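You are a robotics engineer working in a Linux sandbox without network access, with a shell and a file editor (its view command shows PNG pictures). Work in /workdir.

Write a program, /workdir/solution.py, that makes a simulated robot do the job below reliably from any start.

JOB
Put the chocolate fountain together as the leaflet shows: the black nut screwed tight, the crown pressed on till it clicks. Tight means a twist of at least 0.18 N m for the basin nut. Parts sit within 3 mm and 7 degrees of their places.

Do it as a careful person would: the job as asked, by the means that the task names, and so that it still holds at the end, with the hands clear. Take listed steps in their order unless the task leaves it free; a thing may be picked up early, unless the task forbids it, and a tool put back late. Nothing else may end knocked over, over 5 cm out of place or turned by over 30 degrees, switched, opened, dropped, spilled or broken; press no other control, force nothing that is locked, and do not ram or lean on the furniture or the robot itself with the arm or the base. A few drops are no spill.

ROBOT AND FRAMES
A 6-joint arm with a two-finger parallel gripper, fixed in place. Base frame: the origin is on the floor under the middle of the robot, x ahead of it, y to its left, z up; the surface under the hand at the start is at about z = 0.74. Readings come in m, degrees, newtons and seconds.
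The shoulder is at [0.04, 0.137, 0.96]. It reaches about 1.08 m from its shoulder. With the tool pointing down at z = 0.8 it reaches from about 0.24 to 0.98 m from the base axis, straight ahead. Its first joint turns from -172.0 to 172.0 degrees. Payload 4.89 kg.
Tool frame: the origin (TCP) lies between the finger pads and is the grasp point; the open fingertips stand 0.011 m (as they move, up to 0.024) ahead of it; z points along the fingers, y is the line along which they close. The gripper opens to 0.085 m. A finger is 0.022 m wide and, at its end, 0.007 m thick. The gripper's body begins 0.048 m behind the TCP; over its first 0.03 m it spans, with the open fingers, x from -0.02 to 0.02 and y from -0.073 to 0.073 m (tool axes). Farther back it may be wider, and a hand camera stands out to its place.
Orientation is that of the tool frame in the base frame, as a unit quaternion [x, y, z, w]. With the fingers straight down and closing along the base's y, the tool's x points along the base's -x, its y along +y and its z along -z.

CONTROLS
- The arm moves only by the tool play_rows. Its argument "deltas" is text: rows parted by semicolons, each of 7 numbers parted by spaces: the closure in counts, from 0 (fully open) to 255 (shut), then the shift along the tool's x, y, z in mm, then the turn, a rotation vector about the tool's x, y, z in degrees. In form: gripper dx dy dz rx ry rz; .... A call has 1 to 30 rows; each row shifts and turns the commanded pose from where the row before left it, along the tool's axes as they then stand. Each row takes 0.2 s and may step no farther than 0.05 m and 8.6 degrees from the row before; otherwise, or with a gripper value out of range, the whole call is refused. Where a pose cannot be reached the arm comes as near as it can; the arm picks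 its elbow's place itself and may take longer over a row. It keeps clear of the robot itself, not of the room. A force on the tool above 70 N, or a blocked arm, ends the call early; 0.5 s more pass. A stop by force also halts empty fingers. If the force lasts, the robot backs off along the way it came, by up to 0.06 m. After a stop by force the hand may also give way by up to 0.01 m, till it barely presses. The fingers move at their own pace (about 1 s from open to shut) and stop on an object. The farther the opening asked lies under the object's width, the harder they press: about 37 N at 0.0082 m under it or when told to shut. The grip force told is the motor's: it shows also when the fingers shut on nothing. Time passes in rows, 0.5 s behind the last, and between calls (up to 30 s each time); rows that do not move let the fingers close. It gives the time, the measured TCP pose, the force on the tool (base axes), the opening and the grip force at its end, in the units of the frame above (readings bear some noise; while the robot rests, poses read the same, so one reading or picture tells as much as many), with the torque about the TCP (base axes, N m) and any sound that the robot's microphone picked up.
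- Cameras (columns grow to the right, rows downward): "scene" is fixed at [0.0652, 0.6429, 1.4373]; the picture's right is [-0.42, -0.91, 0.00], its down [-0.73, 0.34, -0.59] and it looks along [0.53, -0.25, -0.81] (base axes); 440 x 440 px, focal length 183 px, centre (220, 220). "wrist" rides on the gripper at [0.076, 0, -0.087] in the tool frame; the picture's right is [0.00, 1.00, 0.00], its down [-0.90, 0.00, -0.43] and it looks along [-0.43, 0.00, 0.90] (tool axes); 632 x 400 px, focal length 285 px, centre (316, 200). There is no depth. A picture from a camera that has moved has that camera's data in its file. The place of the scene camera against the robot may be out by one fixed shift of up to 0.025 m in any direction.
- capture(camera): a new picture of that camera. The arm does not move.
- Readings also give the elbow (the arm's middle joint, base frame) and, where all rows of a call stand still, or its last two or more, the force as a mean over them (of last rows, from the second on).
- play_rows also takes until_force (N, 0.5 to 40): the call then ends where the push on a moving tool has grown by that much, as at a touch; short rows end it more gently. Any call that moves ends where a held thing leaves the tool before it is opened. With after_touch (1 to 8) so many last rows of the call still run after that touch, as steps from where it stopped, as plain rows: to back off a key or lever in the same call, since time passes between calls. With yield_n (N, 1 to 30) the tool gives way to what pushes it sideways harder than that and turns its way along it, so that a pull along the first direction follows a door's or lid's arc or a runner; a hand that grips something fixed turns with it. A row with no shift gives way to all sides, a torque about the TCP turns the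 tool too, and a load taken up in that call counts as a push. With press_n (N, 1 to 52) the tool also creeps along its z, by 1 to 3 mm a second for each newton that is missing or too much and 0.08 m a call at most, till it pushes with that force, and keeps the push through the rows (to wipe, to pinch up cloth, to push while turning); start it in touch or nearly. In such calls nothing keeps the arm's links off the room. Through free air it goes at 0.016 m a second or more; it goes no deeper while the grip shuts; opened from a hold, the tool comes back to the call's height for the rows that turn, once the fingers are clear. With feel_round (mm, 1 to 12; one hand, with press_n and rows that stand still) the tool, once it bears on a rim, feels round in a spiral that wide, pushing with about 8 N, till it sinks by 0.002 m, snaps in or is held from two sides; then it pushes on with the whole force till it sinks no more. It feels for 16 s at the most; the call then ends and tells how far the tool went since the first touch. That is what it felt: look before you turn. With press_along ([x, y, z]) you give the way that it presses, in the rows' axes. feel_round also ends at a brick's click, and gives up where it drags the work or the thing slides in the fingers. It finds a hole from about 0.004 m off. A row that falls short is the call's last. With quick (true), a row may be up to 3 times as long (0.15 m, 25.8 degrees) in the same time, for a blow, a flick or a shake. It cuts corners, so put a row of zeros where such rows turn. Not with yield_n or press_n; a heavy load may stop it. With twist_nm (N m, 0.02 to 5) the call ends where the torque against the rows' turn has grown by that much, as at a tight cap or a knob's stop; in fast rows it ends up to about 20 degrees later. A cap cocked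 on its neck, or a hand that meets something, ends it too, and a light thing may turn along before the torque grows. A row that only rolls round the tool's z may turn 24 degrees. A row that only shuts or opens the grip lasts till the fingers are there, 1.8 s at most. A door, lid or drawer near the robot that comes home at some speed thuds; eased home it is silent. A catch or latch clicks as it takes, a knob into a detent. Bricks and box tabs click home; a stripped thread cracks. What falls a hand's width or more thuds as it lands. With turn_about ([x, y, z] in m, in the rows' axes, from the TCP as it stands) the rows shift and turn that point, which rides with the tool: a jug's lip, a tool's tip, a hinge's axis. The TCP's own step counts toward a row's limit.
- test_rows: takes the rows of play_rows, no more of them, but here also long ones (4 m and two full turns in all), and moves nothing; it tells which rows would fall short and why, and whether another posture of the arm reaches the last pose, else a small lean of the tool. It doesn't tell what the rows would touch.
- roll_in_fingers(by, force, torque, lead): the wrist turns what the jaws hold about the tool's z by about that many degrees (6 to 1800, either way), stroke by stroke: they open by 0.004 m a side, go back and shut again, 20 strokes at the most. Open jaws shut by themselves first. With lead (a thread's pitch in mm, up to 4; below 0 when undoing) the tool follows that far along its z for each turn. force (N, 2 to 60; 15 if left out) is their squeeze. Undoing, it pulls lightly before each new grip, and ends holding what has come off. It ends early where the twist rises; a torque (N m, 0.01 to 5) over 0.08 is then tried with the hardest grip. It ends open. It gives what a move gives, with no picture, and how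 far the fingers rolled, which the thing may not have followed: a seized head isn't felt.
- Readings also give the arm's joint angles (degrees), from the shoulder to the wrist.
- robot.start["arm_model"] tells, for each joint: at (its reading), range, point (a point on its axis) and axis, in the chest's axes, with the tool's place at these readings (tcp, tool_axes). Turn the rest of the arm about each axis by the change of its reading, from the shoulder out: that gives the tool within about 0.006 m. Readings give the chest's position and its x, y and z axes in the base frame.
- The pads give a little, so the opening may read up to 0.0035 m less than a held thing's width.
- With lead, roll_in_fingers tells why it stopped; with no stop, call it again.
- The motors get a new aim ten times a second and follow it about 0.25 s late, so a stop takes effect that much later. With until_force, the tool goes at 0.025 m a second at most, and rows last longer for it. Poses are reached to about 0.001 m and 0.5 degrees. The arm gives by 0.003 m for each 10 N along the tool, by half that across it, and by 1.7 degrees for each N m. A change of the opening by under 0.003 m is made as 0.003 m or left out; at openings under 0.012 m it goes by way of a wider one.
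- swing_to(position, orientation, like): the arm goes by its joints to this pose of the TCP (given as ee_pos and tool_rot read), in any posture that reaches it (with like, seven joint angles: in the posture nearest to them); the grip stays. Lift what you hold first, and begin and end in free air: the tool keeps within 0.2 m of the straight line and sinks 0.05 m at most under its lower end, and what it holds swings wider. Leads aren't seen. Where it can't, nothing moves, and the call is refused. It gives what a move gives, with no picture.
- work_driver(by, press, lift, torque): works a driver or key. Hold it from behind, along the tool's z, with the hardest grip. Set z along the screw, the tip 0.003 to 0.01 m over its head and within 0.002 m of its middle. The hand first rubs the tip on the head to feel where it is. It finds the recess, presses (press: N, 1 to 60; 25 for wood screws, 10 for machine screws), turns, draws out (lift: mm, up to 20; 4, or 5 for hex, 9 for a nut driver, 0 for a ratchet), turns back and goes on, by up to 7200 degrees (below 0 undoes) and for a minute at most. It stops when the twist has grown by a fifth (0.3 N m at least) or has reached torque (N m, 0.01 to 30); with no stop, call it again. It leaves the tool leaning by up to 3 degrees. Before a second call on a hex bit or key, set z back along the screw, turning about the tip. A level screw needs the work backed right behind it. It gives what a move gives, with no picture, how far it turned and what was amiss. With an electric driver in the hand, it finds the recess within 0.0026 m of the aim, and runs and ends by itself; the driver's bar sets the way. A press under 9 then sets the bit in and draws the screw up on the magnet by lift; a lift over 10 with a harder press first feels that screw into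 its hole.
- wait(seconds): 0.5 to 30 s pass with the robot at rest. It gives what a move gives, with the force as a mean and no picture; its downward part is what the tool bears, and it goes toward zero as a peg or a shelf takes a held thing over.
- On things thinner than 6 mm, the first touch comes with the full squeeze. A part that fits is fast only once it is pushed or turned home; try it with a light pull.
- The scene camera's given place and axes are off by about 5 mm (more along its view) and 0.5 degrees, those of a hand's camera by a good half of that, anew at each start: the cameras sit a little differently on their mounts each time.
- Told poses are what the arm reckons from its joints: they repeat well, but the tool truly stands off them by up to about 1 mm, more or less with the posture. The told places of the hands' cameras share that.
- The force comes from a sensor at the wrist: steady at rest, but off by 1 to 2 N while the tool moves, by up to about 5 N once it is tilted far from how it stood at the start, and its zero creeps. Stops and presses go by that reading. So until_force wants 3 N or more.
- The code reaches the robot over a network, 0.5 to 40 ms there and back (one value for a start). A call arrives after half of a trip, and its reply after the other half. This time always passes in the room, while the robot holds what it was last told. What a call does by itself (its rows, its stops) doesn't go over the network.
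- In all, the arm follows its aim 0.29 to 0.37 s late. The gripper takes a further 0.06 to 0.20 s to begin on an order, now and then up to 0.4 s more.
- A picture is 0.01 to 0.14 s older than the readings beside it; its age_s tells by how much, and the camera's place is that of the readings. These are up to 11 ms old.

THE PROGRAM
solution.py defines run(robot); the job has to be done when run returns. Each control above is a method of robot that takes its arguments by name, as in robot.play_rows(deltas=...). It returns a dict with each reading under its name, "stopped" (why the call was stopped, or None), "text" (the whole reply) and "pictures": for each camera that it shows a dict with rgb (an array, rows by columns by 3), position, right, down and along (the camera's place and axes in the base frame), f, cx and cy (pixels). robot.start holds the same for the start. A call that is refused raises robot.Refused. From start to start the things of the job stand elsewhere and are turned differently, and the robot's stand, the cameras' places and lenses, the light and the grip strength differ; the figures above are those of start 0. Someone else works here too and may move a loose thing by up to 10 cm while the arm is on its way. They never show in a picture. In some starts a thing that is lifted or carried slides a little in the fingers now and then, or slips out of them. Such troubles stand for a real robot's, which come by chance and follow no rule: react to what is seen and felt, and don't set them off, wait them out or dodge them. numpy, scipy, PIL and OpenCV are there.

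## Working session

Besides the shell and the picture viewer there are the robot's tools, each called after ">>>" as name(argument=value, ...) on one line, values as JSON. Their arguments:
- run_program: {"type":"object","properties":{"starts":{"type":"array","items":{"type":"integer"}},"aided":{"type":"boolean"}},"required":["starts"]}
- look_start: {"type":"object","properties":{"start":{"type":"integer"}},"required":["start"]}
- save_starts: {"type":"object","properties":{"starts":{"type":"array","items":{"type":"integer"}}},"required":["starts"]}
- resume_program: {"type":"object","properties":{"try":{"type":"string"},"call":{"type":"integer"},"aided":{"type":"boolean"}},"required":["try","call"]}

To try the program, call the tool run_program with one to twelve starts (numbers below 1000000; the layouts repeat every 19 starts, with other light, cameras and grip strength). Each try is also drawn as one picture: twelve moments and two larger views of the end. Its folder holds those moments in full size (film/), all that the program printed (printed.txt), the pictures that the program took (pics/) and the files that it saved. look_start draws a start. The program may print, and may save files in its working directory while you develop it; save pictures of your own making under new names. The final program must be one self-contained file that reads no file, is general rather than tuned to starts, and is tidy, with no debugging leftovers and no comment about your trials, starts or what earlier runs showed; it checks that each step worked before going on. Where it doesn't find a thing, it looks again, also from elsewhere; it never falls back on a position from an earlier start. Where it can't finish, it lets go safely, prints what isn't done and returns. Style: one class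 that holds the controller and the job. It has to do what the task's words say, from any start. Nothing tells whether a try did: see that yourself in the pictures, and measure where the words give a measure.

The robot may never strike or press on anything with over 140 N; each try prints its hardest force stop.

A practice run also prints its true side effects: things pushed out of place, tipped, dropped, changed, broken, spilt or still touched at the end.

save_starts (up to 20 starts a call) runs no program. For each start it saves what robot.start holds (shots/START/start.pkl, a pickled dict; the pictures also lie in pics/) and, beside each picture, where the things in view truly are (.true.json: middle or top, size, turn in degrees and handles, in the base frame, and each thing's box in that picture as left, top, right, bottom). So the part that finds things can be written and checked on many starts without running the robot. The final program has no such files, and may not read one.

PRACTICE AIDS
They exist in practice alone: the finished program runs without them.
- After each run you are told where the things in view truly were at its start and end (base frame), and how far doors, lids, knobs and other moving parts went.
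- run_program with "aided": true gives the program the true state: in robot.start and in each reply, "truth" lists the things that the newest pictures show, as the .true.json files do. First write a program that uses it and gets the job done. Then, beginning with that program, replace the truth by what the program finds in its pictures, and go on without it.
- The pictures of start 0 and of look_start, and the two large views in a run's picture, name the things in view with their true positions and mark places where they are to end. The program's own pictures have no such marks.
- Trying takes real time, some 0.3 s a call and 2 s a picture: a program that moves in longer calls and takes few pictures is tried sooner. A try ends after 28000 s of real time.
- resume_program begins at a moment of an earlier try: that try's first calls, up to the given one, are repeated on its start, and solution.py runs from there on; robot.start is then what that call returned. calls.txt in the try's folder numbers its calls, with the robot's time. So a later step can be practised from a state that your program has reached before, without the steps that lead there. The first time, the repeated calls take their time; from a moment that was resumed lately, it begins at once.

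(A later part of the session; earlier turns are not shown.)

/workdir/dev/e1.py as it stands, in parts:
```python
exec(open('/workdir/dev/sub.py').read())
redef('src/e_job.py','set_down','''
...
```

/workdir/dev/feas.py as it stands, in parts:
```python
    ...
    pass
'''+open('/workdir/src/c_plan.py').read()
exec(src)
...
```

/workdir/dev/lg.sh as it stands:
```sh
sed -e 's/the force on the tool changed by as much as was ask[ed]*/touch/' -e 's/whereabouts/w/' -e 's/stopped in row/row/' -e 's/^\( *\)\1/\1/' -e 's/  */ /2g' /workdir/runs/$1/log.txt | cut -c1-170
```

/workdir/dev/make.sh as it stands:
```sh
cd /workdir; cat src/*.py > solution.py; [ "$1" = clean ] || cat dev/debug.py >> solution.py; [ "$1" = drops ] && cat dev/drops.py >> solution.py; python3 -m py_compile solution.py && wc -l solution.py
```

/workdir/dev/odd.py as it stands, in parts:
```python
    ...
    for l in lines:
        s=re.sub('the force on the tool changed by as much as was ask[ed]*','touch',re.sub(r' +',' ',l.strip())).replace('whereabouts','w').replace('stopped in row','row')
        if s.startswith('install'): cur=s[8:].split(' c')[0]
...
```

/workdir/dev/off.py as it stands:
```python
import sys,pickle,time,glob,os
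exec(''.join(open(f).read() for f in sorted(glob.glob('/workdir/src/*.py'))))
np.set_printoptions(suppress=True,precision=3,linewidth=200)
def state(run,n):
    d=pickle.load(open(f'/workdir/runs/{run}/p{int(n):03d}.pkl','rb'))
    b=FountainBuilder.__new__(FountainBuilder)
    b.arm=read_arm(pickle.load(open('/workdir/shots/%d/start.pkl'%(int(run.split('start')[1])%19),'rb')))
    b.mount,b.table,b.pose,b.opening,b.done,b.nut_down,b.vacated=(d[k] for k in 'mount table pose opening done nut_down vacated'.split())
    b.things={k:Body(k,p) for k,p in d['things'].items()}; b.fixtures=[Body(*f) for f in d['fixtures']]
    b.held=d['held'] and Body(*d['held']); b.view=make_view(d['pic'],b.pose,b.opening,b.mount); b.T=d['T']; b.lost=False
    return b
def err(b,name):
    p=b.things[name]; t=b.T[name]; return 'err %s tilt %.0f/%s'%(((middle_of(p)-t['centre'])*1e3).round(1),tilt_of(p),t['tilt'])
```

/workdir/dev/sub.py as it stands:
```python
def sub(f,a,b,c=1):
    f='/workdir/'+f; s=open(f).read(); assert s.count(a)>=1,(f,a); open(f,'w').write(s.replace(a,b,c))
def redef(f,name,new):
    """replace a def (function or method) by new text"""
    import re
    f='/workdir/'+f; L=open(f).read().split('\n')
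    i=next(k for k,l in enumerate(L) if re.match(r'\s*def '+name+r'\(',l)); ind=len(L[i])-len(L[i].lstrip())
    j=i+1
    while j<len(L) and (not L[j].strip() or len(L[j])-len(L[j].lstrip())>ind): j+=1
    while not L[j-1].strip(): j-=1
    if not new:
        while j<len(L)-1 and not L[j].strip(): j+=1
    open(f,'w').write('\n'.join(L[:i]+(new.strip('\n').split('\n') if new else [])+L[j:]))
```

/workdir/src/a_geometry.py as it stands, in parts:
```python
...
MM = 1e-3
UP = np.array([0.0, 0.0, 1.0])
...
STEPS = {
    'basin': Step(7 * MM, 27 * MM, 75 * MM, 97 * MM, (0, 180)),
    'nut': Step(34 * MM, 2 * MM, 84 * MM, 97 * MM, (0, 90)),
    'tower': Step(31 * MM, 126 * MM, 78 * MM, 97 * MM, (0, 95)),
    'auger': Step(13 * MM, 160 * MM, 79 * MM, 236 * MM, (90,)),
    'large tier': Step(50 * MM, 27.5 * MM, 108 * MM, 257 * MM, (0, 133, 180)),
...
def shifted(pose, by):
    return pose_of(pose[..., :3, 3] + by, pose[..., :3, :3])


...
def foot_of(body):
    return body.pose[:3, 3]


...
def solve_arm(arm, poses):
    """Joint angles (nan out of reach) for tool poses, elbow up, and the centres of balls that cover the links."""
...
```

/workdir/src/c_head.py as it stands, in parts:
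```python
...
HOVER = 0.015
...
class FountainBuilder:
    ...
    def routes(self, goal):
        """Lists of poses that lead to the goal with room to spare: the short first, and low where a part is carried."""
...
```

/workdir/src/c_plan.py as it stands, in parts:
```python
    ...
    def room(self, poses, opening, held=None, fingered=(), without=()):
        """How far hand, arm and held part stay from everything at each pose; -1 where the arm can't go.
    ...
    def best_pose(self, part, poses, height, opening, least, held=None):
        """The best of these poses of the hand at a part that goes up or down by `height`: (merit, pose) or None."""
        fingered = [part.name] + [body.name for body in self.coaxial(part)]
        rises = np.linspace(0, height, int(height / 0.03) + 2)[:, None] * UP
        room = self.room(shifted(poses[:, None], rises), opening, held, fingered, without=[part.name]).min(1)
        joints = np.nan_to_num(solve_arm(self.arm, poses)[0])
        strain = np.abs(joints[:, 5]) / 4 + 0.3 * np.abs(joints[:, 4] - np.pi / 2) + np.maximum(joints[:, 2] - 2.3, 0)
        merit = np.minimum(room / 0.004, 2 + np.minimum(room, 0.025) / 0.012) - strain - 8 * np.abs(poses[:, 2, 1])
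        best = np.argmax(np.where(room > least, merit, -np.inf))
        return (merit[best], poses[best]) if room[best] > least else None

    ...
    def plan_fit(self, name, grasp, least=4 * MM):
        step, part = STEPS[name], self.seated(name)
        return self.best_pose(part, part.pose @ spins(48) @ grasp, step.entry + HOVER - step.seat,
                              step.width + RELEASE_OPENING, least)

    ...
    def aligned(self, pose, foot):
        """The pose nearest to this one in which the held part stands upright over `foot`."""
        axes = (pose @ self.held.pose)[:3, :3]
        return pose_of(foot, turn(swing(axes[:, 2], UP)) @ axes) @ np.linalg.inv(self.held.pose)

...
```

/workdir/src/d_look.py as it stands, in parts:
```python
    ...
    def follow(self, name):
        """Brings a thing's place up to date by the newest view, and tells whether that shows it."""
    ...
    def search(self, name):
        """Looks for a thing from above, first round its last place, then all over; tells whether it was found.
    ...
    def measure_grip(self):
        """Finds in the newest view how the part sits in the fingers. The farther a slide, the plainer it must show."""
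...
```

```bash
cd /workdir; bash dev/lg.sh 033_start62 | grep -n -B14 -A14 "EXC" | head -60; for r in 033_start56 033_start59 033_start60 033_start61 029_start49; do echo == $r; bash dev/lg.sh $r | sed -n '/^install large/,/^install medium/p' | grep -B7 -m2 "EXC install" | cut -c1-150; done
```

```text
93-   w p50 base there 0.68/600 err[-0.7 0.5 0.5] | g0.57 d0.6 a0.2 rel[-1.5 -0.5 0. ] err[-0. -0. -0.1] tilt 0/1 
94-   -> True
95-  -> True
96-  w p51 base there 0.64/607 err[-2.4 -0.1 0.8] 
97- measure_seat large tier True 0.63/145 lost False err[-0.2 -0.1 0.2] tilt 0/1 
98- -> True
99-install medium tier c192 t404
100- pick medium tier c192 t404
101-  plan_pick lean -45 width 44 spare 20 
102-  w p52 medium tier there 0.79/307 err[-0.9 -0. 0.7] 
103-  w p53 medium tier there 0.78/306 err[-0.7 0.1 0.7] 
104-  w p54 medium tier there 0.87/352 err[-0.5 -0.1 0.8] 
105- put_on medium tier c206 t427
106-  w p55 base there 0.59/291 err[-1.7 0.2 1.8] | g0.84 d0.5 a0.5 rel[ 0.9 -1.9 122.2] err[-0.4 0.1 -0.1] tilt 0/1 (3.2s)
107:  EXC put_on RuntimeError('no free way for the arm')
108: EXC install RuntimeError('no free way for the arm')
109-install medium tier c209 t439
110- put_on medium tier c209 t439
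111-  w p56 base there 0.58/298 err[-2.3 0.2 1.8] | g0.88 d0.1 a0.2 rel[ 0.2 1.1 122.8] err[-0.6 0.2 0.5] tilt 1/1 (3.3s)
112-  w p57 base there 0.57/296 err[-2. 0.2 0.8] | g0.86 d0.0 a0.1 rel[ 0. -0.5 124.2] err[-0.8 -0.4 -0.1] tilt 0/0 (3.3s)
113-  lower medium tier c215 t456
114-    ! c218 row 16: touch F [0.3, -0.5, 1.9] Tz -0.08 gap 0.0439
115-   w p58 base there 0.74/537 err[-2.2 0.1 -0.1] | g0.84 d1.1 a0.1 rel[-0.3 0. 2.4] err[-0.2 0.1 1.1] tilt 0/0 
116-   -> True
117-  -> True
118-  w p59 base there 0.69/605 err[-2.1 0.3 0.8] (3.7s)
119- measure_seat medium tier True 0.71/182 lost False err[ 0.2 0.3 -0.3] tilt 0/0 (4.5s)
120- -> True
121-install small tier c224 t476
122- pick small tier c224 t476
== 033_start56
 pick large tier c187 t403
  plan_pick lean 52 width 50 spare 20 
  w p50 large tier there 0.71/303 err[ 0.2 -0. 0.3] 
  w p51 large tier there 0.73/302 err[ 0.3 -0. 0.3] 
  w p52 large tier there 0.56/350 err[0. 0.2 0.2] 
   ! c200 row 6: the held thing left the tool; the commanded pose is F [-3.2, 1.3, -2.7] Tz -0.4 gap 0.0321
  EXC pick RuntimeError('the large tier slipped out of the fingers')
 EXC install RuntimeError('the large tier slipped out of the fingers')
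== 033_start59
 pick large tier c166 t362
  plan_pick lean 52 width 50 spare 20 
  w p45 large tier there 0.67/303 err[ 0.3 0.3 -0.1] 
  w p46 large tier there 0.68/301 err[ 0.2 0.2 -0.2] 
  w p47 large tier there 0.47/336 err[ 0.2 -0.3 -0.3] 
   ! c179 row 6: the held thing left the tool; the commanded pose is F [-0.2, 1.2, 1.1] Tz -0.05 gap 0.0395
  EXC pick RuntimeError('the large tier slipped out of the fingers')
 EXC install RuntimeError('the large tier slipped out of the fingers')
== 033_start60
  plan_pick lean 52 width 50 spare 20 
  w p44 large tier there 0.80/309 err[-0.3 -0.2 -0.4] 
  w p45 large tier there 0.80/310 err[-0.3 -0.4 -0.6] 
  w p46 large tier there 0.54/263 err[-0.4 -0.5 -0.4] 
 put_on large tier c177 t377
   ! c179 row 8: the held thing left the tool; the commanded pose is thud F [0.4, 1.0, -0.2] Tz -0.1 gap 0.0071
  EXC put_on RuntimeError('the large tier slipped out of the fingers')
 EXC install RuntimeError('the large tier slipped out of the fingers')
== 033_start61
  plan_pick lean 52 width 50 spare 20 
  w p45 large tier there 0.77/309 err[ 0.5 0.3 -0.6] 
  w p46 large tier there 0.75/306 err[ 0.7 0.4 -0.5] 
  w p47 large tier there 0.67/355 err[ 0.3 -0.1 -0.5] 
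 put_on large tier c181 t376
   ! c183 row 7: the held thing left the tool; the commanded pose is F [-0.3, 0.4, -4.8] Tz 0.01 gap 0.0116
  EXC put_on RuntimeError('the large tier slipped out of the fingers')
 EXC install RuntimeError('the large tier slipped out of the fingers')
== 029_start49
  plan_pick lean 52 width 50 spare 20 
  w p43 large tier there 0.70/303 err[ 0.3 0.8 -0.4] 
  w p44 large tier there 0.69/304 err[ 0.3 1. -0.2] 
  w p45 large tier there 0.47/344 err[-0. 0.2 0.2] 
 put_on large tier c137 t362
   ! c138 row 6: the held thing left the tool; the commanded pose is F [3.6, -0.1, -0.8] Tz 0.33 gap 0.0087
  EXC put_on RuntimeError('the large tier slipped out of the fingers')
 EXC install RuntimeError('the large tier slipped out of the fingers')
--
 pick large tier c142 t374
  plan_pick lean 52 width 50 spare 20 
  w p47 large tier there 0.74/304 err[ 0.5 0.6 -0.2] 
  w p48 large tier there 0.71/305 err[ 0.4 0.6 -0.3] 
  w p49 large tier there 0.59/345 err[ 0.3 0.1 -0.4] 
   ! c153 row 6: the held thing left the tool; the commanded pose is F [4.1, 0.2, -1.2] Tz 0.38 gap 0.0357
  EXC pick RuntimeError('the large tier slipped out of the fingers')
 EXC install RuntimeError('the large tier slipped out of the fingers')
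```

```bash
cd /workdir; grep -h "slipped" runs/0{2[3-9],3}*/printed.txt | sort | uniq -c; ls -d runs/0{2[3-9],33}*/ | wc -l
```

```text
      1 Trouble: the auger slipped out of the fingers.
      2 Trouble: the basin slipped out of the fingers.
      1 Trouble: the crown slipped out of the fingers.
      8 Trouble: the large tier slipped out of the fingers.
      2 Trouble: the medium tier slipped out of the fingers.
      2 Trouble: the small tier slipped out of the fingers.
      4 Trouble: the tower slipped out of the fingers.
43
```

```bash
cd /workdir; cat > dev/slips.py <<'E'
import glob,re,collections,sys
C=collections.defaultdict(lambda:[0,0]); per=collections.defaultdict(list)
for f in sorted(glob.glob('/workdir/runs/*/log.txt')):
    run=f.split('/')[-2]
    if int(run[:3])<int(sys.argv[1]): continue
    cur=None
    for l in open(f):
        m=re.match(r'\s*pick (.*) c\d+',l)
        if m: name=m[1]; cur=None
        m=re.search(r'plan_pick lean (-?\d+)',l)
        if m:
            if cur: C[cur][0]-=1
            cur=(name,int(m[1])); C[cur][0]+=1
        if 'EXC install' in l and 'slipped' in l and cur: C[cur][1]+=1; per[run].append(cur)
for k in sorted(C): print(k,C[k])
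for k,v in per.items(): print(k,v)
E
python dev/slips.py 18
```

```text
('auger', -62) [2, 0]
('auger', 0) [6, 0]
('auger', 10) [1, 0]
('auger', 20) [20, 1]
('auger', 30) [11, 0]
('auger', 38) [8, 0]
('auger', 45) [2, 0]
('auger', 52) [5, 0]
('basin', 0) [63, 2]
('crown', -20) [1, 0]
('crown', -10) [2, 0]
('crown', 0) [37, 1]
('crown', 10) [6, 0]
('crown', 20) [1, 0]
('crown', 30) [4, 0]
('crown', 60) [1, 0]
('crown', 110) [2, 0]
('large tier', 52) [48, 8]
('medium tier', -45) [4, 0]
('medium tier', 45) [7, 1]
('medium tier', 52) [31, 1]
('nut', 0) [29, 0]
('nut', 10) [12, 0]
('nut', 20) [5, 0]
('nut', 30) [3, 0]
('small tier', -20) [7, 0]
('small tier', -10) [5, 0]
('small tier', 0) [8, 0]
('small tier', 20) [30, 2]
('tower', -62) [1, 0]
('tower', 0) [56, 2]
('tower', 45) [3, 0]
('tower', 52) [1, 0]
('tower', 63) [1, 0]
('tower', 70) [2, 2]
023_start13 [('large tier', 52)]
023_start3 [('basin', 0)]
023_start9 [('large tier', 52)]
024_start39 [('small tier', 20)]
024_start45 [('small tier', 20)]
024_start49 [('tower', 0), ('tower', 70), ('tower', 70)]
028_start46 [('crown', 0)]
028_start49 [('auger', 20)]
029_start49 [('large tier', 52), ('large tier', 52)]
029_start54 [('medium tier', 52)]
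033_start56 [('basin', 0), ('large tier', 52)]
033_start59 [('large tier', 52), ('medium tier', 45)]
033_start60 [('large tier', 52)]
033_start61 [('large tier', 52)]
033_start63 [('tower', 0)]
```

```bash
cd /workdir; cat > dev/slides.py <<'E'
import glob,re,collections,sys,numpy as np
D=collections.defaultdict(list)
for f in sorted(glob.glob('/workdir/runs/*/log.txt')):
    run=f.split('/')[-2]
    if int(run[:3])<int(sys.argv[1]): continue
    for l in open(f):
        m=re.match(r'\s*install (.*) c\d+',l)
        if m: name=m[1]
        m=re.search(r'\| g([\d.]+) d([\d.]+) a([\d.]+)',l)
        if m: D[name].append((float(m[2]),float(m[3]),run))
for k,v in D.items():
    print(k,len(v),[(d,a,r[:3]+'/'+r[9:]) for d,a,r in v if d>2.5 or a>3])
E
python dev/slides.py 23; for r in runs/0{2[3-9],33}*; do grep -H -B1 -A0 "EXC.*slipped" $r/log.txt 2>/dev/null | grep -E "left the tool|! c" | sed -e 's/runs.//; s/.log.txt-/ /; s/stopped in//; s/the held thing left the tool; the commanded pose is/LEFT/; s/  */ /g'; done
```

```text
basin 120 [(4.5, 0.9, '023/1'), (6.6, 1.7, '023/10'), (6.6, 2.6, '023/16'), (5.1, 0.6, '023/9'), (5.1, 2.0, '024/39'), (7.0, 0.4, '024/41'), (3.5, 0.8, '024/42'), (4.8, 0.2, '024/43'), (2.6, 1.8, '024/44'), (6.1, 1.6, '024/46'), (2.6, 2.3, '024/46'), (5.7, 1.1, '024/47'), (6.9, 2.7, '024/48'), (4.3, 0.2, '024/49'), (6.8, 0.4, '028/46'), (3.5, 2.2, '028/49'), (6.7, 3.4, '028/50'), (6.5, 1.8, '028/51'), (7.2, 3.1, '029/49'), (5.1, 0.2, '029/54'), (3.3, 0.4, '029/55'), (5.8, 1.7, '029/58'), (5.4, 0.4, '033/56'), (7.1, 1.4, '033/60'), (6.1, 0.7, '033/61'), (4.5, 0.6, '033/62'), (5.2, 0.2, '033/65')]
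nut 145 [(3.5, 1.3, '023/0'), (0.7, 3.6, '023/16'), (14.8, 0.1, '024/46'), (21.9, 3.6, '024/46'), (4.2, 3.1, '024/46'), (17.6, 1.8, '024/46'), (10.9, 2.1, '024/46'), (14.2, 4.2, '024/46'), (2.7, 1.6, '024/46'), (7.2, 5.1, '033/59'), (6.2, 1.7, '033/59')]
tower 114 [(16.1, 0.3, '023/3'), (3.6, 0.4, '023/7')]
auger 113 [(2.6, 0.1, '033/59')]
large tier 111 [(7.1, 0.5, '023/13'), (4.7, 1.0, '029/54'), (7.5, 1.7, '033/56'), (3.1, 1.7, '033/61')]
medium tier 112 []
small tier 111 [(2.7, 1.1, '024/39')]
crown 111 []
023_start13 ! c143 row 6: LEFT F [-2.3, 1.2, 0.0] Tz -0.24 gap 0.0262
023_start3 ! c34 row 12: LEFT F [-0.1, -0.5, 0.6] Tz 0.0 gap 0.0
023_start9 ! c138 row 4: LEFT F [-0.6, -1.4, 0.1] Tz 0.16 gap 0.0031
024_start39 ! c184 row 7: LEFT F [0.5, 1.0, -0.9] Tz -0.02 gap 0.0033
024_start45 ! c183 row 6: LEFT F [0.3, -0.9, 0.0] Tz 0.03 gap 0.0248
024_start49 ! c99 row 6: LEFT thud F [-0.7, 0.1, -0.9] Tz 0.01 gap 0.0
024_start49 ! c131 row 3: LEFT F [2.6, 1.0, -1.6] Tz 0.13 gap 0.0
024_start49 ! c152 row 6: LEFT F [2.8, 0.9, -1.5] Tz 0.13 gap 0.0
028_start46 ! c211 row 4: LEFT F [0.6, -1.0, -0.3] Tz -0.04 gap 0.0
028_start49 ! c117 row 9: LEFT F [0.4, -0.1, -0.3] Tz -0.01 gap 0.0
029_start49 ! c138 row 6: LEFT F [3.6, -0.1, -0.8] Tz 0.33 gap 0.0087
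029_start49 ! c153 row 6: LEFT F [4.1, 0.2, -1.2] Tz 0.38 gap 0.0357
029_start54 ! c164 row 5: LEFT F [-2.2, 1.3, -1.1] Tz -0.21 gap 0.0137
033_start56 ! c52 row 6: LEFT F [-0.8, -0.1, -0.6] Tz 0.0 gap 0.0
033_start56 ! c200 row 6: LEFT F [-3.2, 1.3, -2.7] Tz -0.4 gap 0.0321
033_start59 ! c179 row 6: LEFT F [-0.2, 1.2, 1.1] Tz -0.05 gap 0.0395
033_start59 ! c227 row 5: LEFT F [-3.3, -1.2, -1.7] Tz -0.25 gap 0.0059
033_start60 ! c179 row 8: LEFT thud F [0.4, 1.0, -0.2] Tz -0.1 gap 0.0071
033_start61 ! c183 row 7: LEFT F [-0.3, 0.4, -4.8] Tz 0.01 gap 0.0116
033_start63 ! c118 row 6: LEFT F [-0.3, -0.3, -0.6] Tz -0.02 gap 0.0
```

```bash
cd /workdir; cat > dev/t35.py <<'E'
exec(open('/workdir/dev/off.py').read())
b=state('033_start62',55); name='medium tier'; step=STEPS[name]
fit=b.plan_fit(name,np.linalg.inv(b.held.pose),least=MM)
hover=shifted(fit[1],(step.entry+HOVER-step.seat)*UP)
print(np.degrees(solve_arm(b.arm,b.pose)[0]),b.room(b.pose[None],b.opening,b.held))
b.whereabouts=None; b.measure_grip(); b.follow('base')
g=b.aligned(b.pose,foot_of(b.things['base'])+(step.entry+HOVER)*UP)
print(np.degrees(solve_arm(b.arm,g)[0]),b.room(g[None],b.opening,b.held))
print(np.degrees(solve_arm(b.arm,hover)[0]),b.room(hover[None],b.opening,b.held))
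print(len(list(islice(b.routes(g),15))))
E
python dev/t35.py; sed -n 205,211p runs/033_start62/calls.txt
```

```text
[47.038 58.221 14.369 27.792 88.357  1.331] [0.016]
[47.306 59.213 12.295 26.694 88.499  1.851] [-1.]
[47.135 57.759 15.281 28.391 88.062  1.688] [0.015]
0
205 425.5 s play_rows
206 427.3 s play_rows
207 432.7 s test_rows
208 438.8 s play_rows
209 438.8 s capture
210 450.0 s test_rows
211 451.2 s play_rows
```

```bash
cd /workdir; python - <<'E'
exec(open('/workdir/dev/sub.py').read())
p='src/c_plan.py'
sub(p,'''        rises = np.linspace(0, height, int(height / 0.03) + 2)[:, None] * UP
        room = self.room(shifted(poses[:, None], rises), opening, held, fingered, without=[part.name]).min(1)
        joints = np.nan_to_num(solve_arm(self.arm, poses)[0])
        strain = np.abs(joints[:, 5]) / 4 + 0.3 * np.abs(joints[:, 4] - np.pi / 2) + np.maximum(joints[:, 2] - 2.3, 0)
''','''        ways = shifted(poses[:, None], np.linspace(0, height, int(height / 0.03) + 2)[:, None] * UP)
        room = self.room(ways, opening, held, fingered, without=[part.name]).min(1)
        elbow, _, bend, roll = np.nan_to_num(solve_arm(self.arm, ways)[0]).T[2:]
        strain = (np.abs(roll) / 4 + 0.3 * np.abs(bend - np.pi / 2)
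                  + np.maximum(elbow - 2.3, 0) + 6 * np.maximum(0.42 - elbow, 0)).max(0)
''')
E
python dev/t35.py; bash dev/make.sh drops; cat dev/drops.py
```

```text
[47.038 58.221 14.369 27.792 88.357  1.331] [0.016]
[47.306 59.213 12.295 26.694 88.499  1.851] [-1.]
[43.773 51.805 26.839 34.876 79.932 10.069] [0.015]
0
1645 solution.py


FORCE={'tower':(30,45),'auger':(0,10),'crown':(60,110)}
class Drop(Dbg):
    forced=()
    def put_on(s,name):
        if name in FORCE and name not in s.forced:
            s.forced+=(name,); R=np.random.default_rng(int(s.mount[0,3]*1e7)+s.robot.n); part=moved(s.held,s.pose)
            for k in range(3000):
                way=unit((foot_of(s.things['base'])-foot_of(part))*[1,1,0])
                spot=np.r_[middle_of(part)[:2],s.table+R.uniform(.015,.03)+.03*(name=='auger')]+way*R.uniform(0.03,.15)+R.normal(0,.015,3)*[1,1,0]
                t=math.radians(R.uniform(*FORCE[name]))*(1-k/4000)
                p=at_rest(name,t*level(R.uniform(0,7)),spot); pose=p.pose@spins(24)[R.integers(24)]@np.linalg.inv(s.held.pose)
                if s.room(pose[None],s.opening,s.held)[0]>.012 and np.linalg.norm(Rotation.from_matrix(pose[:3,:3]@s.pose[:3,:3].T).as_rotvec())<2: break
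            try: s.travel(pose)
            except RuntimeError: s.forced=s.forced[:-1]; raise
            part=moved(s.held,s.pose); s.held=None; s.set_fingers(STEPS[name].width+.02); s.play([s.pose]*5)
            s.things[name]=part; s.lost=True; say('FORCED DROP',name,'tilt %.0f'%tilt_of(part),'c%d'%s.robot.n)
            raise RuntimeError('forced '+name)
        return super().put_on(name)
def run(robot):
    b=Drop(Proxy(robot))
    try: b.build()
    except Exception: traceback.print_exc(file=LOG); LOG.flush(); raise
    say('END c%d t%.0f'%(b.robot.n,b.reading['clock']),b.done)
```

>>> run_program(starts=[2,11,5,14], aided=true)

```text
start 2: the program ran to its end; ended at 791 s after 399 calls; force stops 0; side effects: none; picture: runs/034_start2/film.png
truly, at the start (base frame, m): fountain base middle [0.555, 0.533, 0.788], turned -5.0 degrees; fountain basin middle [0.342, 0.505, 0.761], turned -18.0 degrees; fountain tower middle [0.356, 0.662, 0.819], turned -64.0 degrees; white auger middle [0.806, 0.686, 0.835], turned -62.0 degrees; large fountain tier middle [0.744, 0.517, 0.761], turned -111.0 degrees; medium fountain tier middle [0.666, 0.71, 0.758], turned -98.0 degrees; small fountain tier middle [0.531, 0.711, 0.756], turned -43.0 degrees; basin nut middle [0.567, 0.391, 0.746], turned 109.0 degrees; fountain crown middle [0.27, 0.774, 0.756], turned -18.0 degrees
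truly, at the end (base frame, m): fountain base middle [0.555, 0.533, 0.788], turned -9.0 degrees; fountain basin middle [0.556, 0.535, 0.836], turned -36.0 degrees; fountain tower middle [0.556, 0.535, 0.897], turned -150.0 degrees; white auger middle [0.556, 0.535, 0.908], turned 0.0 degrees; large fountain tier middle [0.556, 0.535, 0.869], turned -143.0 degrees; medium fountain tier middle [0.556, 0.535, 0.908], turned -174.0 degrees; small fountain tier middle [0.556, 0.535, 0.943], turned 37.0 degrees; fountain crown middle [0.556, 0.535, 0.982], turned -155.0 degrees
truly, parts that move: pink box lid flap turns from 90 (shut) to 0 (open) degrees: 0 at the start, 0 to 0 on the way, 0 at the end; pink box left lid wing turns from 90 (shut) to 0 (open) degrees: 0 at the start, 0 to 0 on the way, 0 at the end; pink box lid turns from 90 (shut) to 0 (open) degrees: 0 at the start, 0 to 0 on the way, 0 at the end; pink box right lid wing turns from 90 (shut) to 0 (open) degrees: 0 at the start, 0 to 0 on the way, 0 at the end; pink box left back ear turns from 90 (shut) to 0 (open) degrees: 0 at the start, 0 to 0 on the way, 0 at the end; pink box back wall turns from 90 (shut) to 0 (open) degrees: -0 at the start, -0 to -0 on the way, -0 at the end
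The basin is in place.
The nut is in place.
Trouble: forced tower.
The tower is in place.
Trouble: forced auger.
The auger is in place.
The large tier is in place.
The medium tier is in place.
The small tier is in place.
Trouble: forced crown.
The crown is in place.
The fountain is together.

start 11: the program ran to its end; ended at 2319 s after 833 calls; force stops 0; side effects: none; picture: runs/034_start11/film.png
truly, at the start (base frame, m): fountain base middle [0.442, 0.509, 0.788], turned -158.0 degrees; fountain basin middle [0.2, 0.492, 0.761], turned -103.0 degrees; fountain tower middle [0.204, 0.645, 0.819], turned 38.0 degrees; white auger middle [0.675, 0.712, 0.835], turned -73.0 degrees; large fountain tier middle [0.692, 0.58, 0.761], turned -171.0 degrees; medium fountain tier middle [0.518, 0.698, 0.758], turned 146.0 degrees; small fountain tier middle [0.373, 0.7, 0.756], turned -86.0 degrees; basin nut middle [0.472, 0.33, 0.746], turned -180.0 degrees; fountain crown middle [0.123, 0.762, 0.756], turned 25.0 degrees; pink box lid flap middle [-0.04, 0.39, 0.741], turned to 0.0 degrees (shut 90.0, open 0.0)
truly, at the end (base frame, m): fountain base middle [0.442, 0.509, 0.788], turned -162.0 degrees; fountain basin middle [0.443, 0.507, 0.836], turned -125.0 degrees; fountain tower middle [0.442, 0.506, 0.897], turned -97.0 degrees; white auger middle [0.633, 0.641, 0.768], turned 98.0 degrees; large fountain tier middle [0.692, 0.58, 0.761], turned -171.0 degrees; medium fountain tier middle [0.527, 0.7, 0.758], turned 146.0 degrees; small fountain tier middle [0.373, 0.7, 0.756], turned -86.0 degrees; fountain crown middle [0.123, 0.762, 0.756], turned 25.0 degrees
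truly, parts that move: pink box lid flap turns from 90 (shut) to 0 (open) degrees: 0 at the start, 0 to 0 on the way, 0 at the end; pink box left lid wing turns from 90 (shut) to 0 (open) degrees: 0 at the start, 0 to 0 on the way, 0 at the end; pink box lid turns from 90 (shut) to 0 (open) degrees: 0 at the start, 0 to 0 on the way, 0 at the end; pink box right lid wing turns from 90 (shut) to 0 (open) degrees: 0 at the start, 0 to 0 on the way, 0 at the end; pink box back wall turns from 90 (shut) to 0 (open) degrees: -0 at the start, -0 to -0 on the way, -0 at the end; pink box right back ear turns from 90 (shut) to 0 (open) degrees: 0 at the start, 0 to 0 on the way, 0 at the end; pink box left back ear turns from 90 (shut) to 0 (open) degrees: 0 at the start, 0 to 0 on the way, 0 at the end
The basin is in place.
The nut is in place.
Trouble: forced tower.
The tower is in place.
Trouble: forced auger.
Trouble: the auger is nowhere to be seen.
Trouble: the auger is nowhere to be seen.
Trouble: the auger is nowhere to be seen.
Trouble: the auger is nowhere to be seen.
Trouble: the auger is nowhere to be seen.
Trouble: the auger is nowhere to be seen.
Trouble: the auger is nowhere to be seen.
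Trouble: the auger is nowhere to be seen.
Trouble: the auger is nowhere to be seen.
Trouble: the auger is nowhere to be seen.
Trouble: the auger is nowhere to be seen.
Trouble: the auger is nowhere to be seen.
Trouble: the auger is nowhere to be seen.
Trouble: the auger would not go on.
Not done: auger, large tier, medium tier, small tier, crown.

start 5: the program ran to its end; ended at 1341 s after 657 calls; force stops 0; side effects: none; picture: runs/034_start5/film.png
truly, at the start (base frame, m): fountain base middle [0.383, 0.553, 0.788], turned 1.0 degrees; fountain basin middle [0.134, 0.558, 0.761], turned -120.0 degrees; fountain tower middle [0.052, 0.796, 0.819], turned -43.0 degrees; white auger middle [0.592, 0.679, 0.835], turned -70.0 degrees; large fountain tier middle [0.576, 0.471, 0.761], turned -4.0 degrees; medium fountain tier middle [0.473, 0.708, 0.758], turned -86.0 degrees; small fountain tier middle [0.326, 0.717, 0.756], turned -96.0 degrees; basin nut middle [0.686, 0.726, 0.746], turned -64.0 degrees; fountain crown middle [0.14, 0.728, 0.756], turned -86.0 degrees; pink box left lid wing middle [-0.189, 0.487, 0.741], turned to 0.0 degrees (shut 90.0, open 0.0); pink box lid middle [-0.192, 0.39, 0.741], turned to 0.0 degrees (shut 90.0, open 0.0); pink box lid flap middle [-0.09, 0.39, 0.741], turned to 0.0 degrees (shut 90.0, open 0.0); pink box left back ear middle [-0.3, 0.497, 0.741], turned to 0.0 degrees (shut 90.0, open 0.0); pink box back wall middle [-0.299, 0.39, 0.741], turned to -0.0 degrees (shut 90.0, open 0.0); pink box right lid wing middle [-0.189, 0.293, 0.741], turned to 0.0 degrees (shut 90.0, open 0.0); pink box right back ear middle [-0.3, 0.283, 0.741], turned to 0.0 degrees (shut 90.0, open 0.0)
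truly, at the end (base frame, m): fountain base middle [0.383, 0.552, 0.788], turned -5.0 degrees; fountain basin middle [0.383, 0.555, 0.836], turned -151.0 degrees; fountain tower middle [0.132, 0.976, 0.761], turned 87.0 degrees; white auger middle [0.592, 0.679, 0.835], turned -70.0 degrees; large fountain tier middle [0.576, 0.471, 0.761], turned -4.0 degrees; medium fountain tier middle [0.473, 0.708, 0.758], turned -86.0 degrees; small fountain tier middle [0.326, 0.717, 0.756], turned -96.0 degrees; basin nut middle [0.383, 0.555, 0.824], turned -55.0 degrees; fountain crown middle [0.14, 0.728, 0.756], turned -86.0 degrees
truly, parts that move: pink box left lid wing turns from 90 (shut) to 0 (open) degrees: 0 at the start, 0 to 0 on the way, 0 at the end; pink box lid turns from 90 (shut) to 0 (open) degrees: 0 at the start, 0 to 0 on the way, 0 at the end; pink box lid flap turns from 90 (shut) to 0 (open) degrees: 0 at the start, 0 to 0 on the way, 0 at the end; pink box left back ear turns from 90 (shut) to 0 (open) degrees: 0 at the start, 0 to 0 on the way, 0 at the end; pink box back wall turns from 90 (shut) to 0 (open) degrees: -0 at the start, -0 to -0 on the way, -0 at the end; pink box right lid wing turns from 90 (shut) to 0 (open) degrees: 0 at the start, 0 to 0 on the way, 0 at the end; pink box right back ear turns from 90 (shut) to 0 (open) degrees: 0 at the start, 0 to 0 on the way, 0 at the end
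The basin is in place.
The nut is in place.
Trouble: forced tower.
Trouble: the tower is nowhere to be seen.
Trouble: the tower is nowhere to be seen.
Trouble: the tower is nowhere to be seen.
Trouble: the tower is nowhere to be seen.
Trouble: the tower is nowhere to be seen.
Trouble: the tower is nowhere to be seen.
Trouble: the tower is nowhere to be seen.
Trouble: the tower is nowhere to be seen.
Trouble: the tower is nowhere to be seen.
Trouble: the tower is nowhere to be seen.
Trouble: the tower is nowhere to be seen.
Trouble: the tower is nowhere to be seen.
Trouble: the tower is nowhere to be seen.
Trouble: the tower would not go on.
Not done: tower, auger, large tier, medium tier, small tier, crown.

start 14: the program ran to its end; ended at 880 s after 454 calls; force stops 0; side effects: none; picture: runs/034_start14/film.png
truly, at the start (base frame, m): fountain base middle [0.465, 0.568, 0.788], turned 2.0 degrees; fountain basin middle [0.241, 0.482, 0.761], turned -150.0 degrees; fountain tower middle [0.189, 0.801, 0.819], turned 128.0 degrees; white auger middle [0.793, 0.642, 0.835], turned -87.0 degrees; large fountain tier middle [0.676, 0.51, 0.761], turned -105.0 degrees; medium fountain tier middle [0.594, 0.667, 0.758], turned -82.0 degrees; small fountain tier middle [0.306, 0.665, 0.756], turned -113.0 degrees; basin nut middle [0.565, 0.43, 0.746], turned -88.0 degrees; fountain crown middle [0.178, 0.681, 0.756], turned 34.0 degrees
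truly, at the end (base frame, m): fountain base middle [0.465, 0.568, 0.788], turned -2.0 degrees; fountain basin middle [0.465, 0.572, 0.836], turned -168.0 degrees; fountain tower middle [0.464, 0.572, 0.897], turned 64.0 degrees; white auger middle [0.464, 0.571, 0.908], turned 141.0 degrees; large fountain tier middle [0.464, 0.572, 0.869], turned -96.0 degrees; medium fountain tier middle [0.464, 0.572, 0.907], turned -174.0 degrees; small fountain tier middle [0.465, 0.573, 0.943], turned -128.0 degrees; fountain crown middle [0.464, 0.572, 0.982], turned -4.0 degrees
truly, parts that move: pink box lid flap turns from 90 (shut) to 0 (open) degrees: 0 at the start, 0 to 0 on the way, 0 at the end; pink box left lid wing turns from 90 (shut) to 0 (open) degrees: 0 at the start, 0 to 0 on the way, 0 at the end; pink box lid turns from 90 (shut) to 0 (open) degrees: 0 at the start, 0 to 0 on the way, 0 at the end; pink box right lid wing turns from 90 (shut) to 0 (open) degrees: 0 at the start, 0 to 0 on the way, 0 at the end; pink box left back ear turns from 90 (shut) to 0 (open) degrees: 0 at the start, 0 to 0 on the way, 0 at the end; pink box back wall turns from 90 (shut) to 0 (open) degrees: -0 at the start, -0 to -0 on the way, -0 at the end; pink box right back ear turns from 90 (shut) to 0 (open) degrees: 0 at the start, 0 to 0 on the way, 0 at the end
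The basin is in place.
The nut is in place.
Trouble: forced tower.
The tower is in place.
Trouble: forced auger.
The auger is in place.
The large tier is in place.
The medium tier is in place.
The small tier is in place.
Trouble: forced crown.
The crown is in place.
The fountain is together.
```

```bash
cd /workdir; bash dev/lg.sh 034_start5 | grep -A26 "FORCED DROP tower" | cut -c1-130; bash dev/lg.sh 034_start11 | grep -A16 "FORCED DROP auger" | cut -c1-130; python - <<'E'
import cv2,numpy as np
a=cv2.imread('/workdir/runs/034_start5/film.png')[600:]; b=cv2.imread('/workdir/runs/034_start11/film.png')[600:]
cv2.imwrite('/workdir/dev/m.png',np.vstack([a,b]))
E
```

```text
FORCED DROP tower tilt 31 c137
 EXC install RuntimeError('forced tower')
install tower c137 t307
 find_lost tower c137 t307
  search tower c139 t309
   locate p40 tower True err[ 693.2 -684.1 2.5] tilt 95/95 
   -> False
   w p48 base there 0.35/582 err[0.5 0.3 0.7] 
  measure_seat tower False 0.05/286 lost True err[ 251.4 -420.3 127.8] tilt 0/95 (3.2s)
  EXC find_lost RuntimeError('the tower is nowhere to be seen')
 EXC install RuntimeError('the tower is nowhere to be seen')
install tower c175 t384
 find_lost tower c175 t384
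  search tower c177 t388
   locate p55 tower True err[ 497.9 -861. 2.5] tilt 95/95 
   locate p59 tower True err[-215.9 -603. 0.5] tilt 95/95 
   -> False
   w p62 base there 0.32/584 err[0.5 0.3 0.7] 
  measure_seat tower False 0.06/283 lost True err[ 251.1 -420.8 128.2] tilt 0/95 (3.7s)
  EXC find_lost RuntimeError('the tower is nowhere to be seen')
 EXC install RuntimeError('the tower is nowhere to be seen')
install tower c219 t470
 find_lost tower c219 t470
  search tower c221 t474
   locate p69 tower True err[ 469.7 -803.8 2.5] tilt 95/95 
   -> False
   w p74 base there 0.36/581 err[0.5 0.3 0.7] 
FORCED DROP auger tilt 7 c271
 EXC install RuntimeError('forced auger')
install auger c271 t456
 find_lost auger c271 t456
  search auger c273 t458
   locate p80 auger True err[-653. -280.4 -17.3] tilt 90/73 (5.2s)
   -> False
   w p83 base there 0.64/413 err[-0.5 0.3 0.1] 
  measure_seat auger False 0.12/22 lost True err[-189.8 -134.6 142.1] tilt 0/73 (3.2s)
  EXC find_lost RuntimeError('the auger is nowhere to be seen')
 EXC install RuntimeError('the auger is nowhere to be seen')
install auger c309 t593
 find_lost auger c309 t593
  search auger c311 t598
   locate p92 auger True err[-654.2 -280.2 -18.3] tilt 90/73 (5.3s)
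   -> False
   w p95 base there 0.62/413 err[-0.4 1.1 -0.9] 
```

View /workdir/dev/m.png

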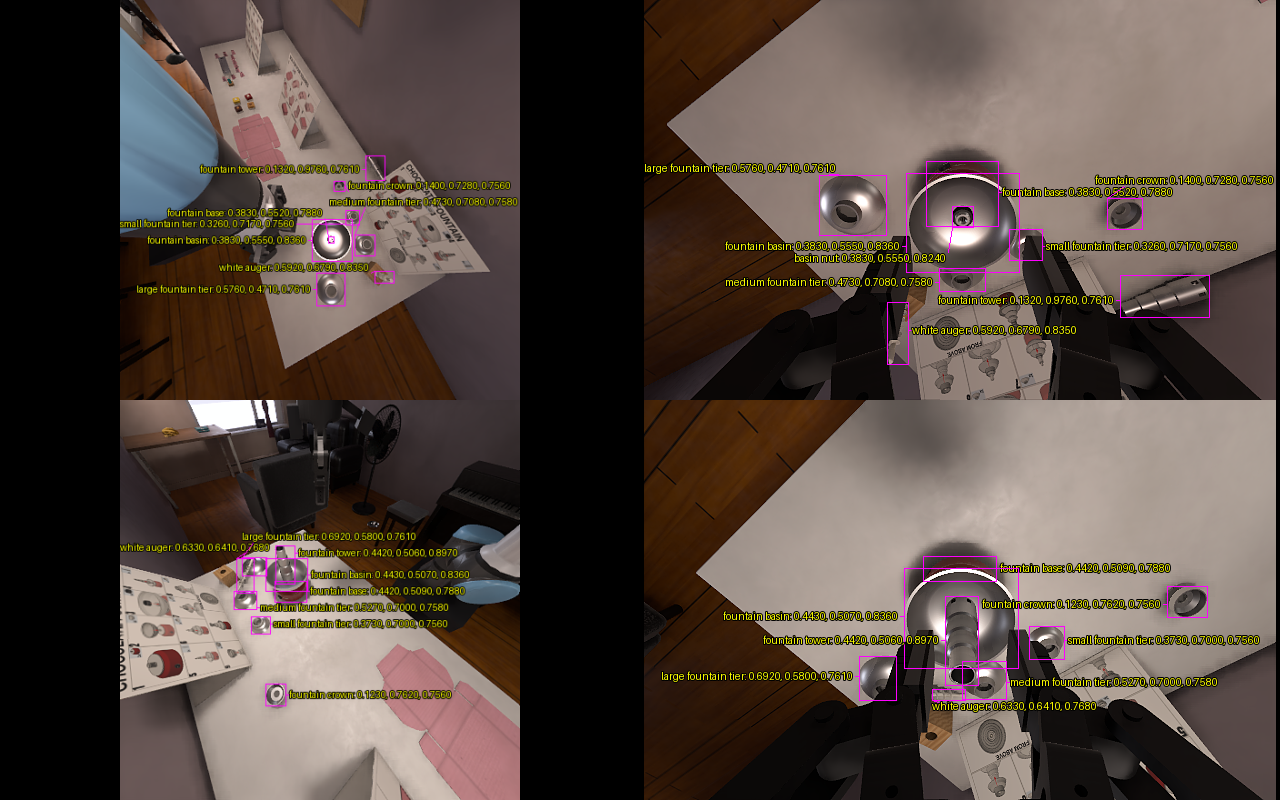

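```bash
cd /workdir; bash dev/make.sh; grep -hE "whereabouts p[0-9]+ .* (moved|gone|hidden)" runs/0{2[3-9],33}*/log.txt | sed -E 's/.*whereabouts p[0-9]+ (.*) (moved|gone|hidden).*/\1 \2/' | sort | uniq -c
```

```text
1620 solution.py
     18 base hidden
      6 basin moved
      1 crown moved
```

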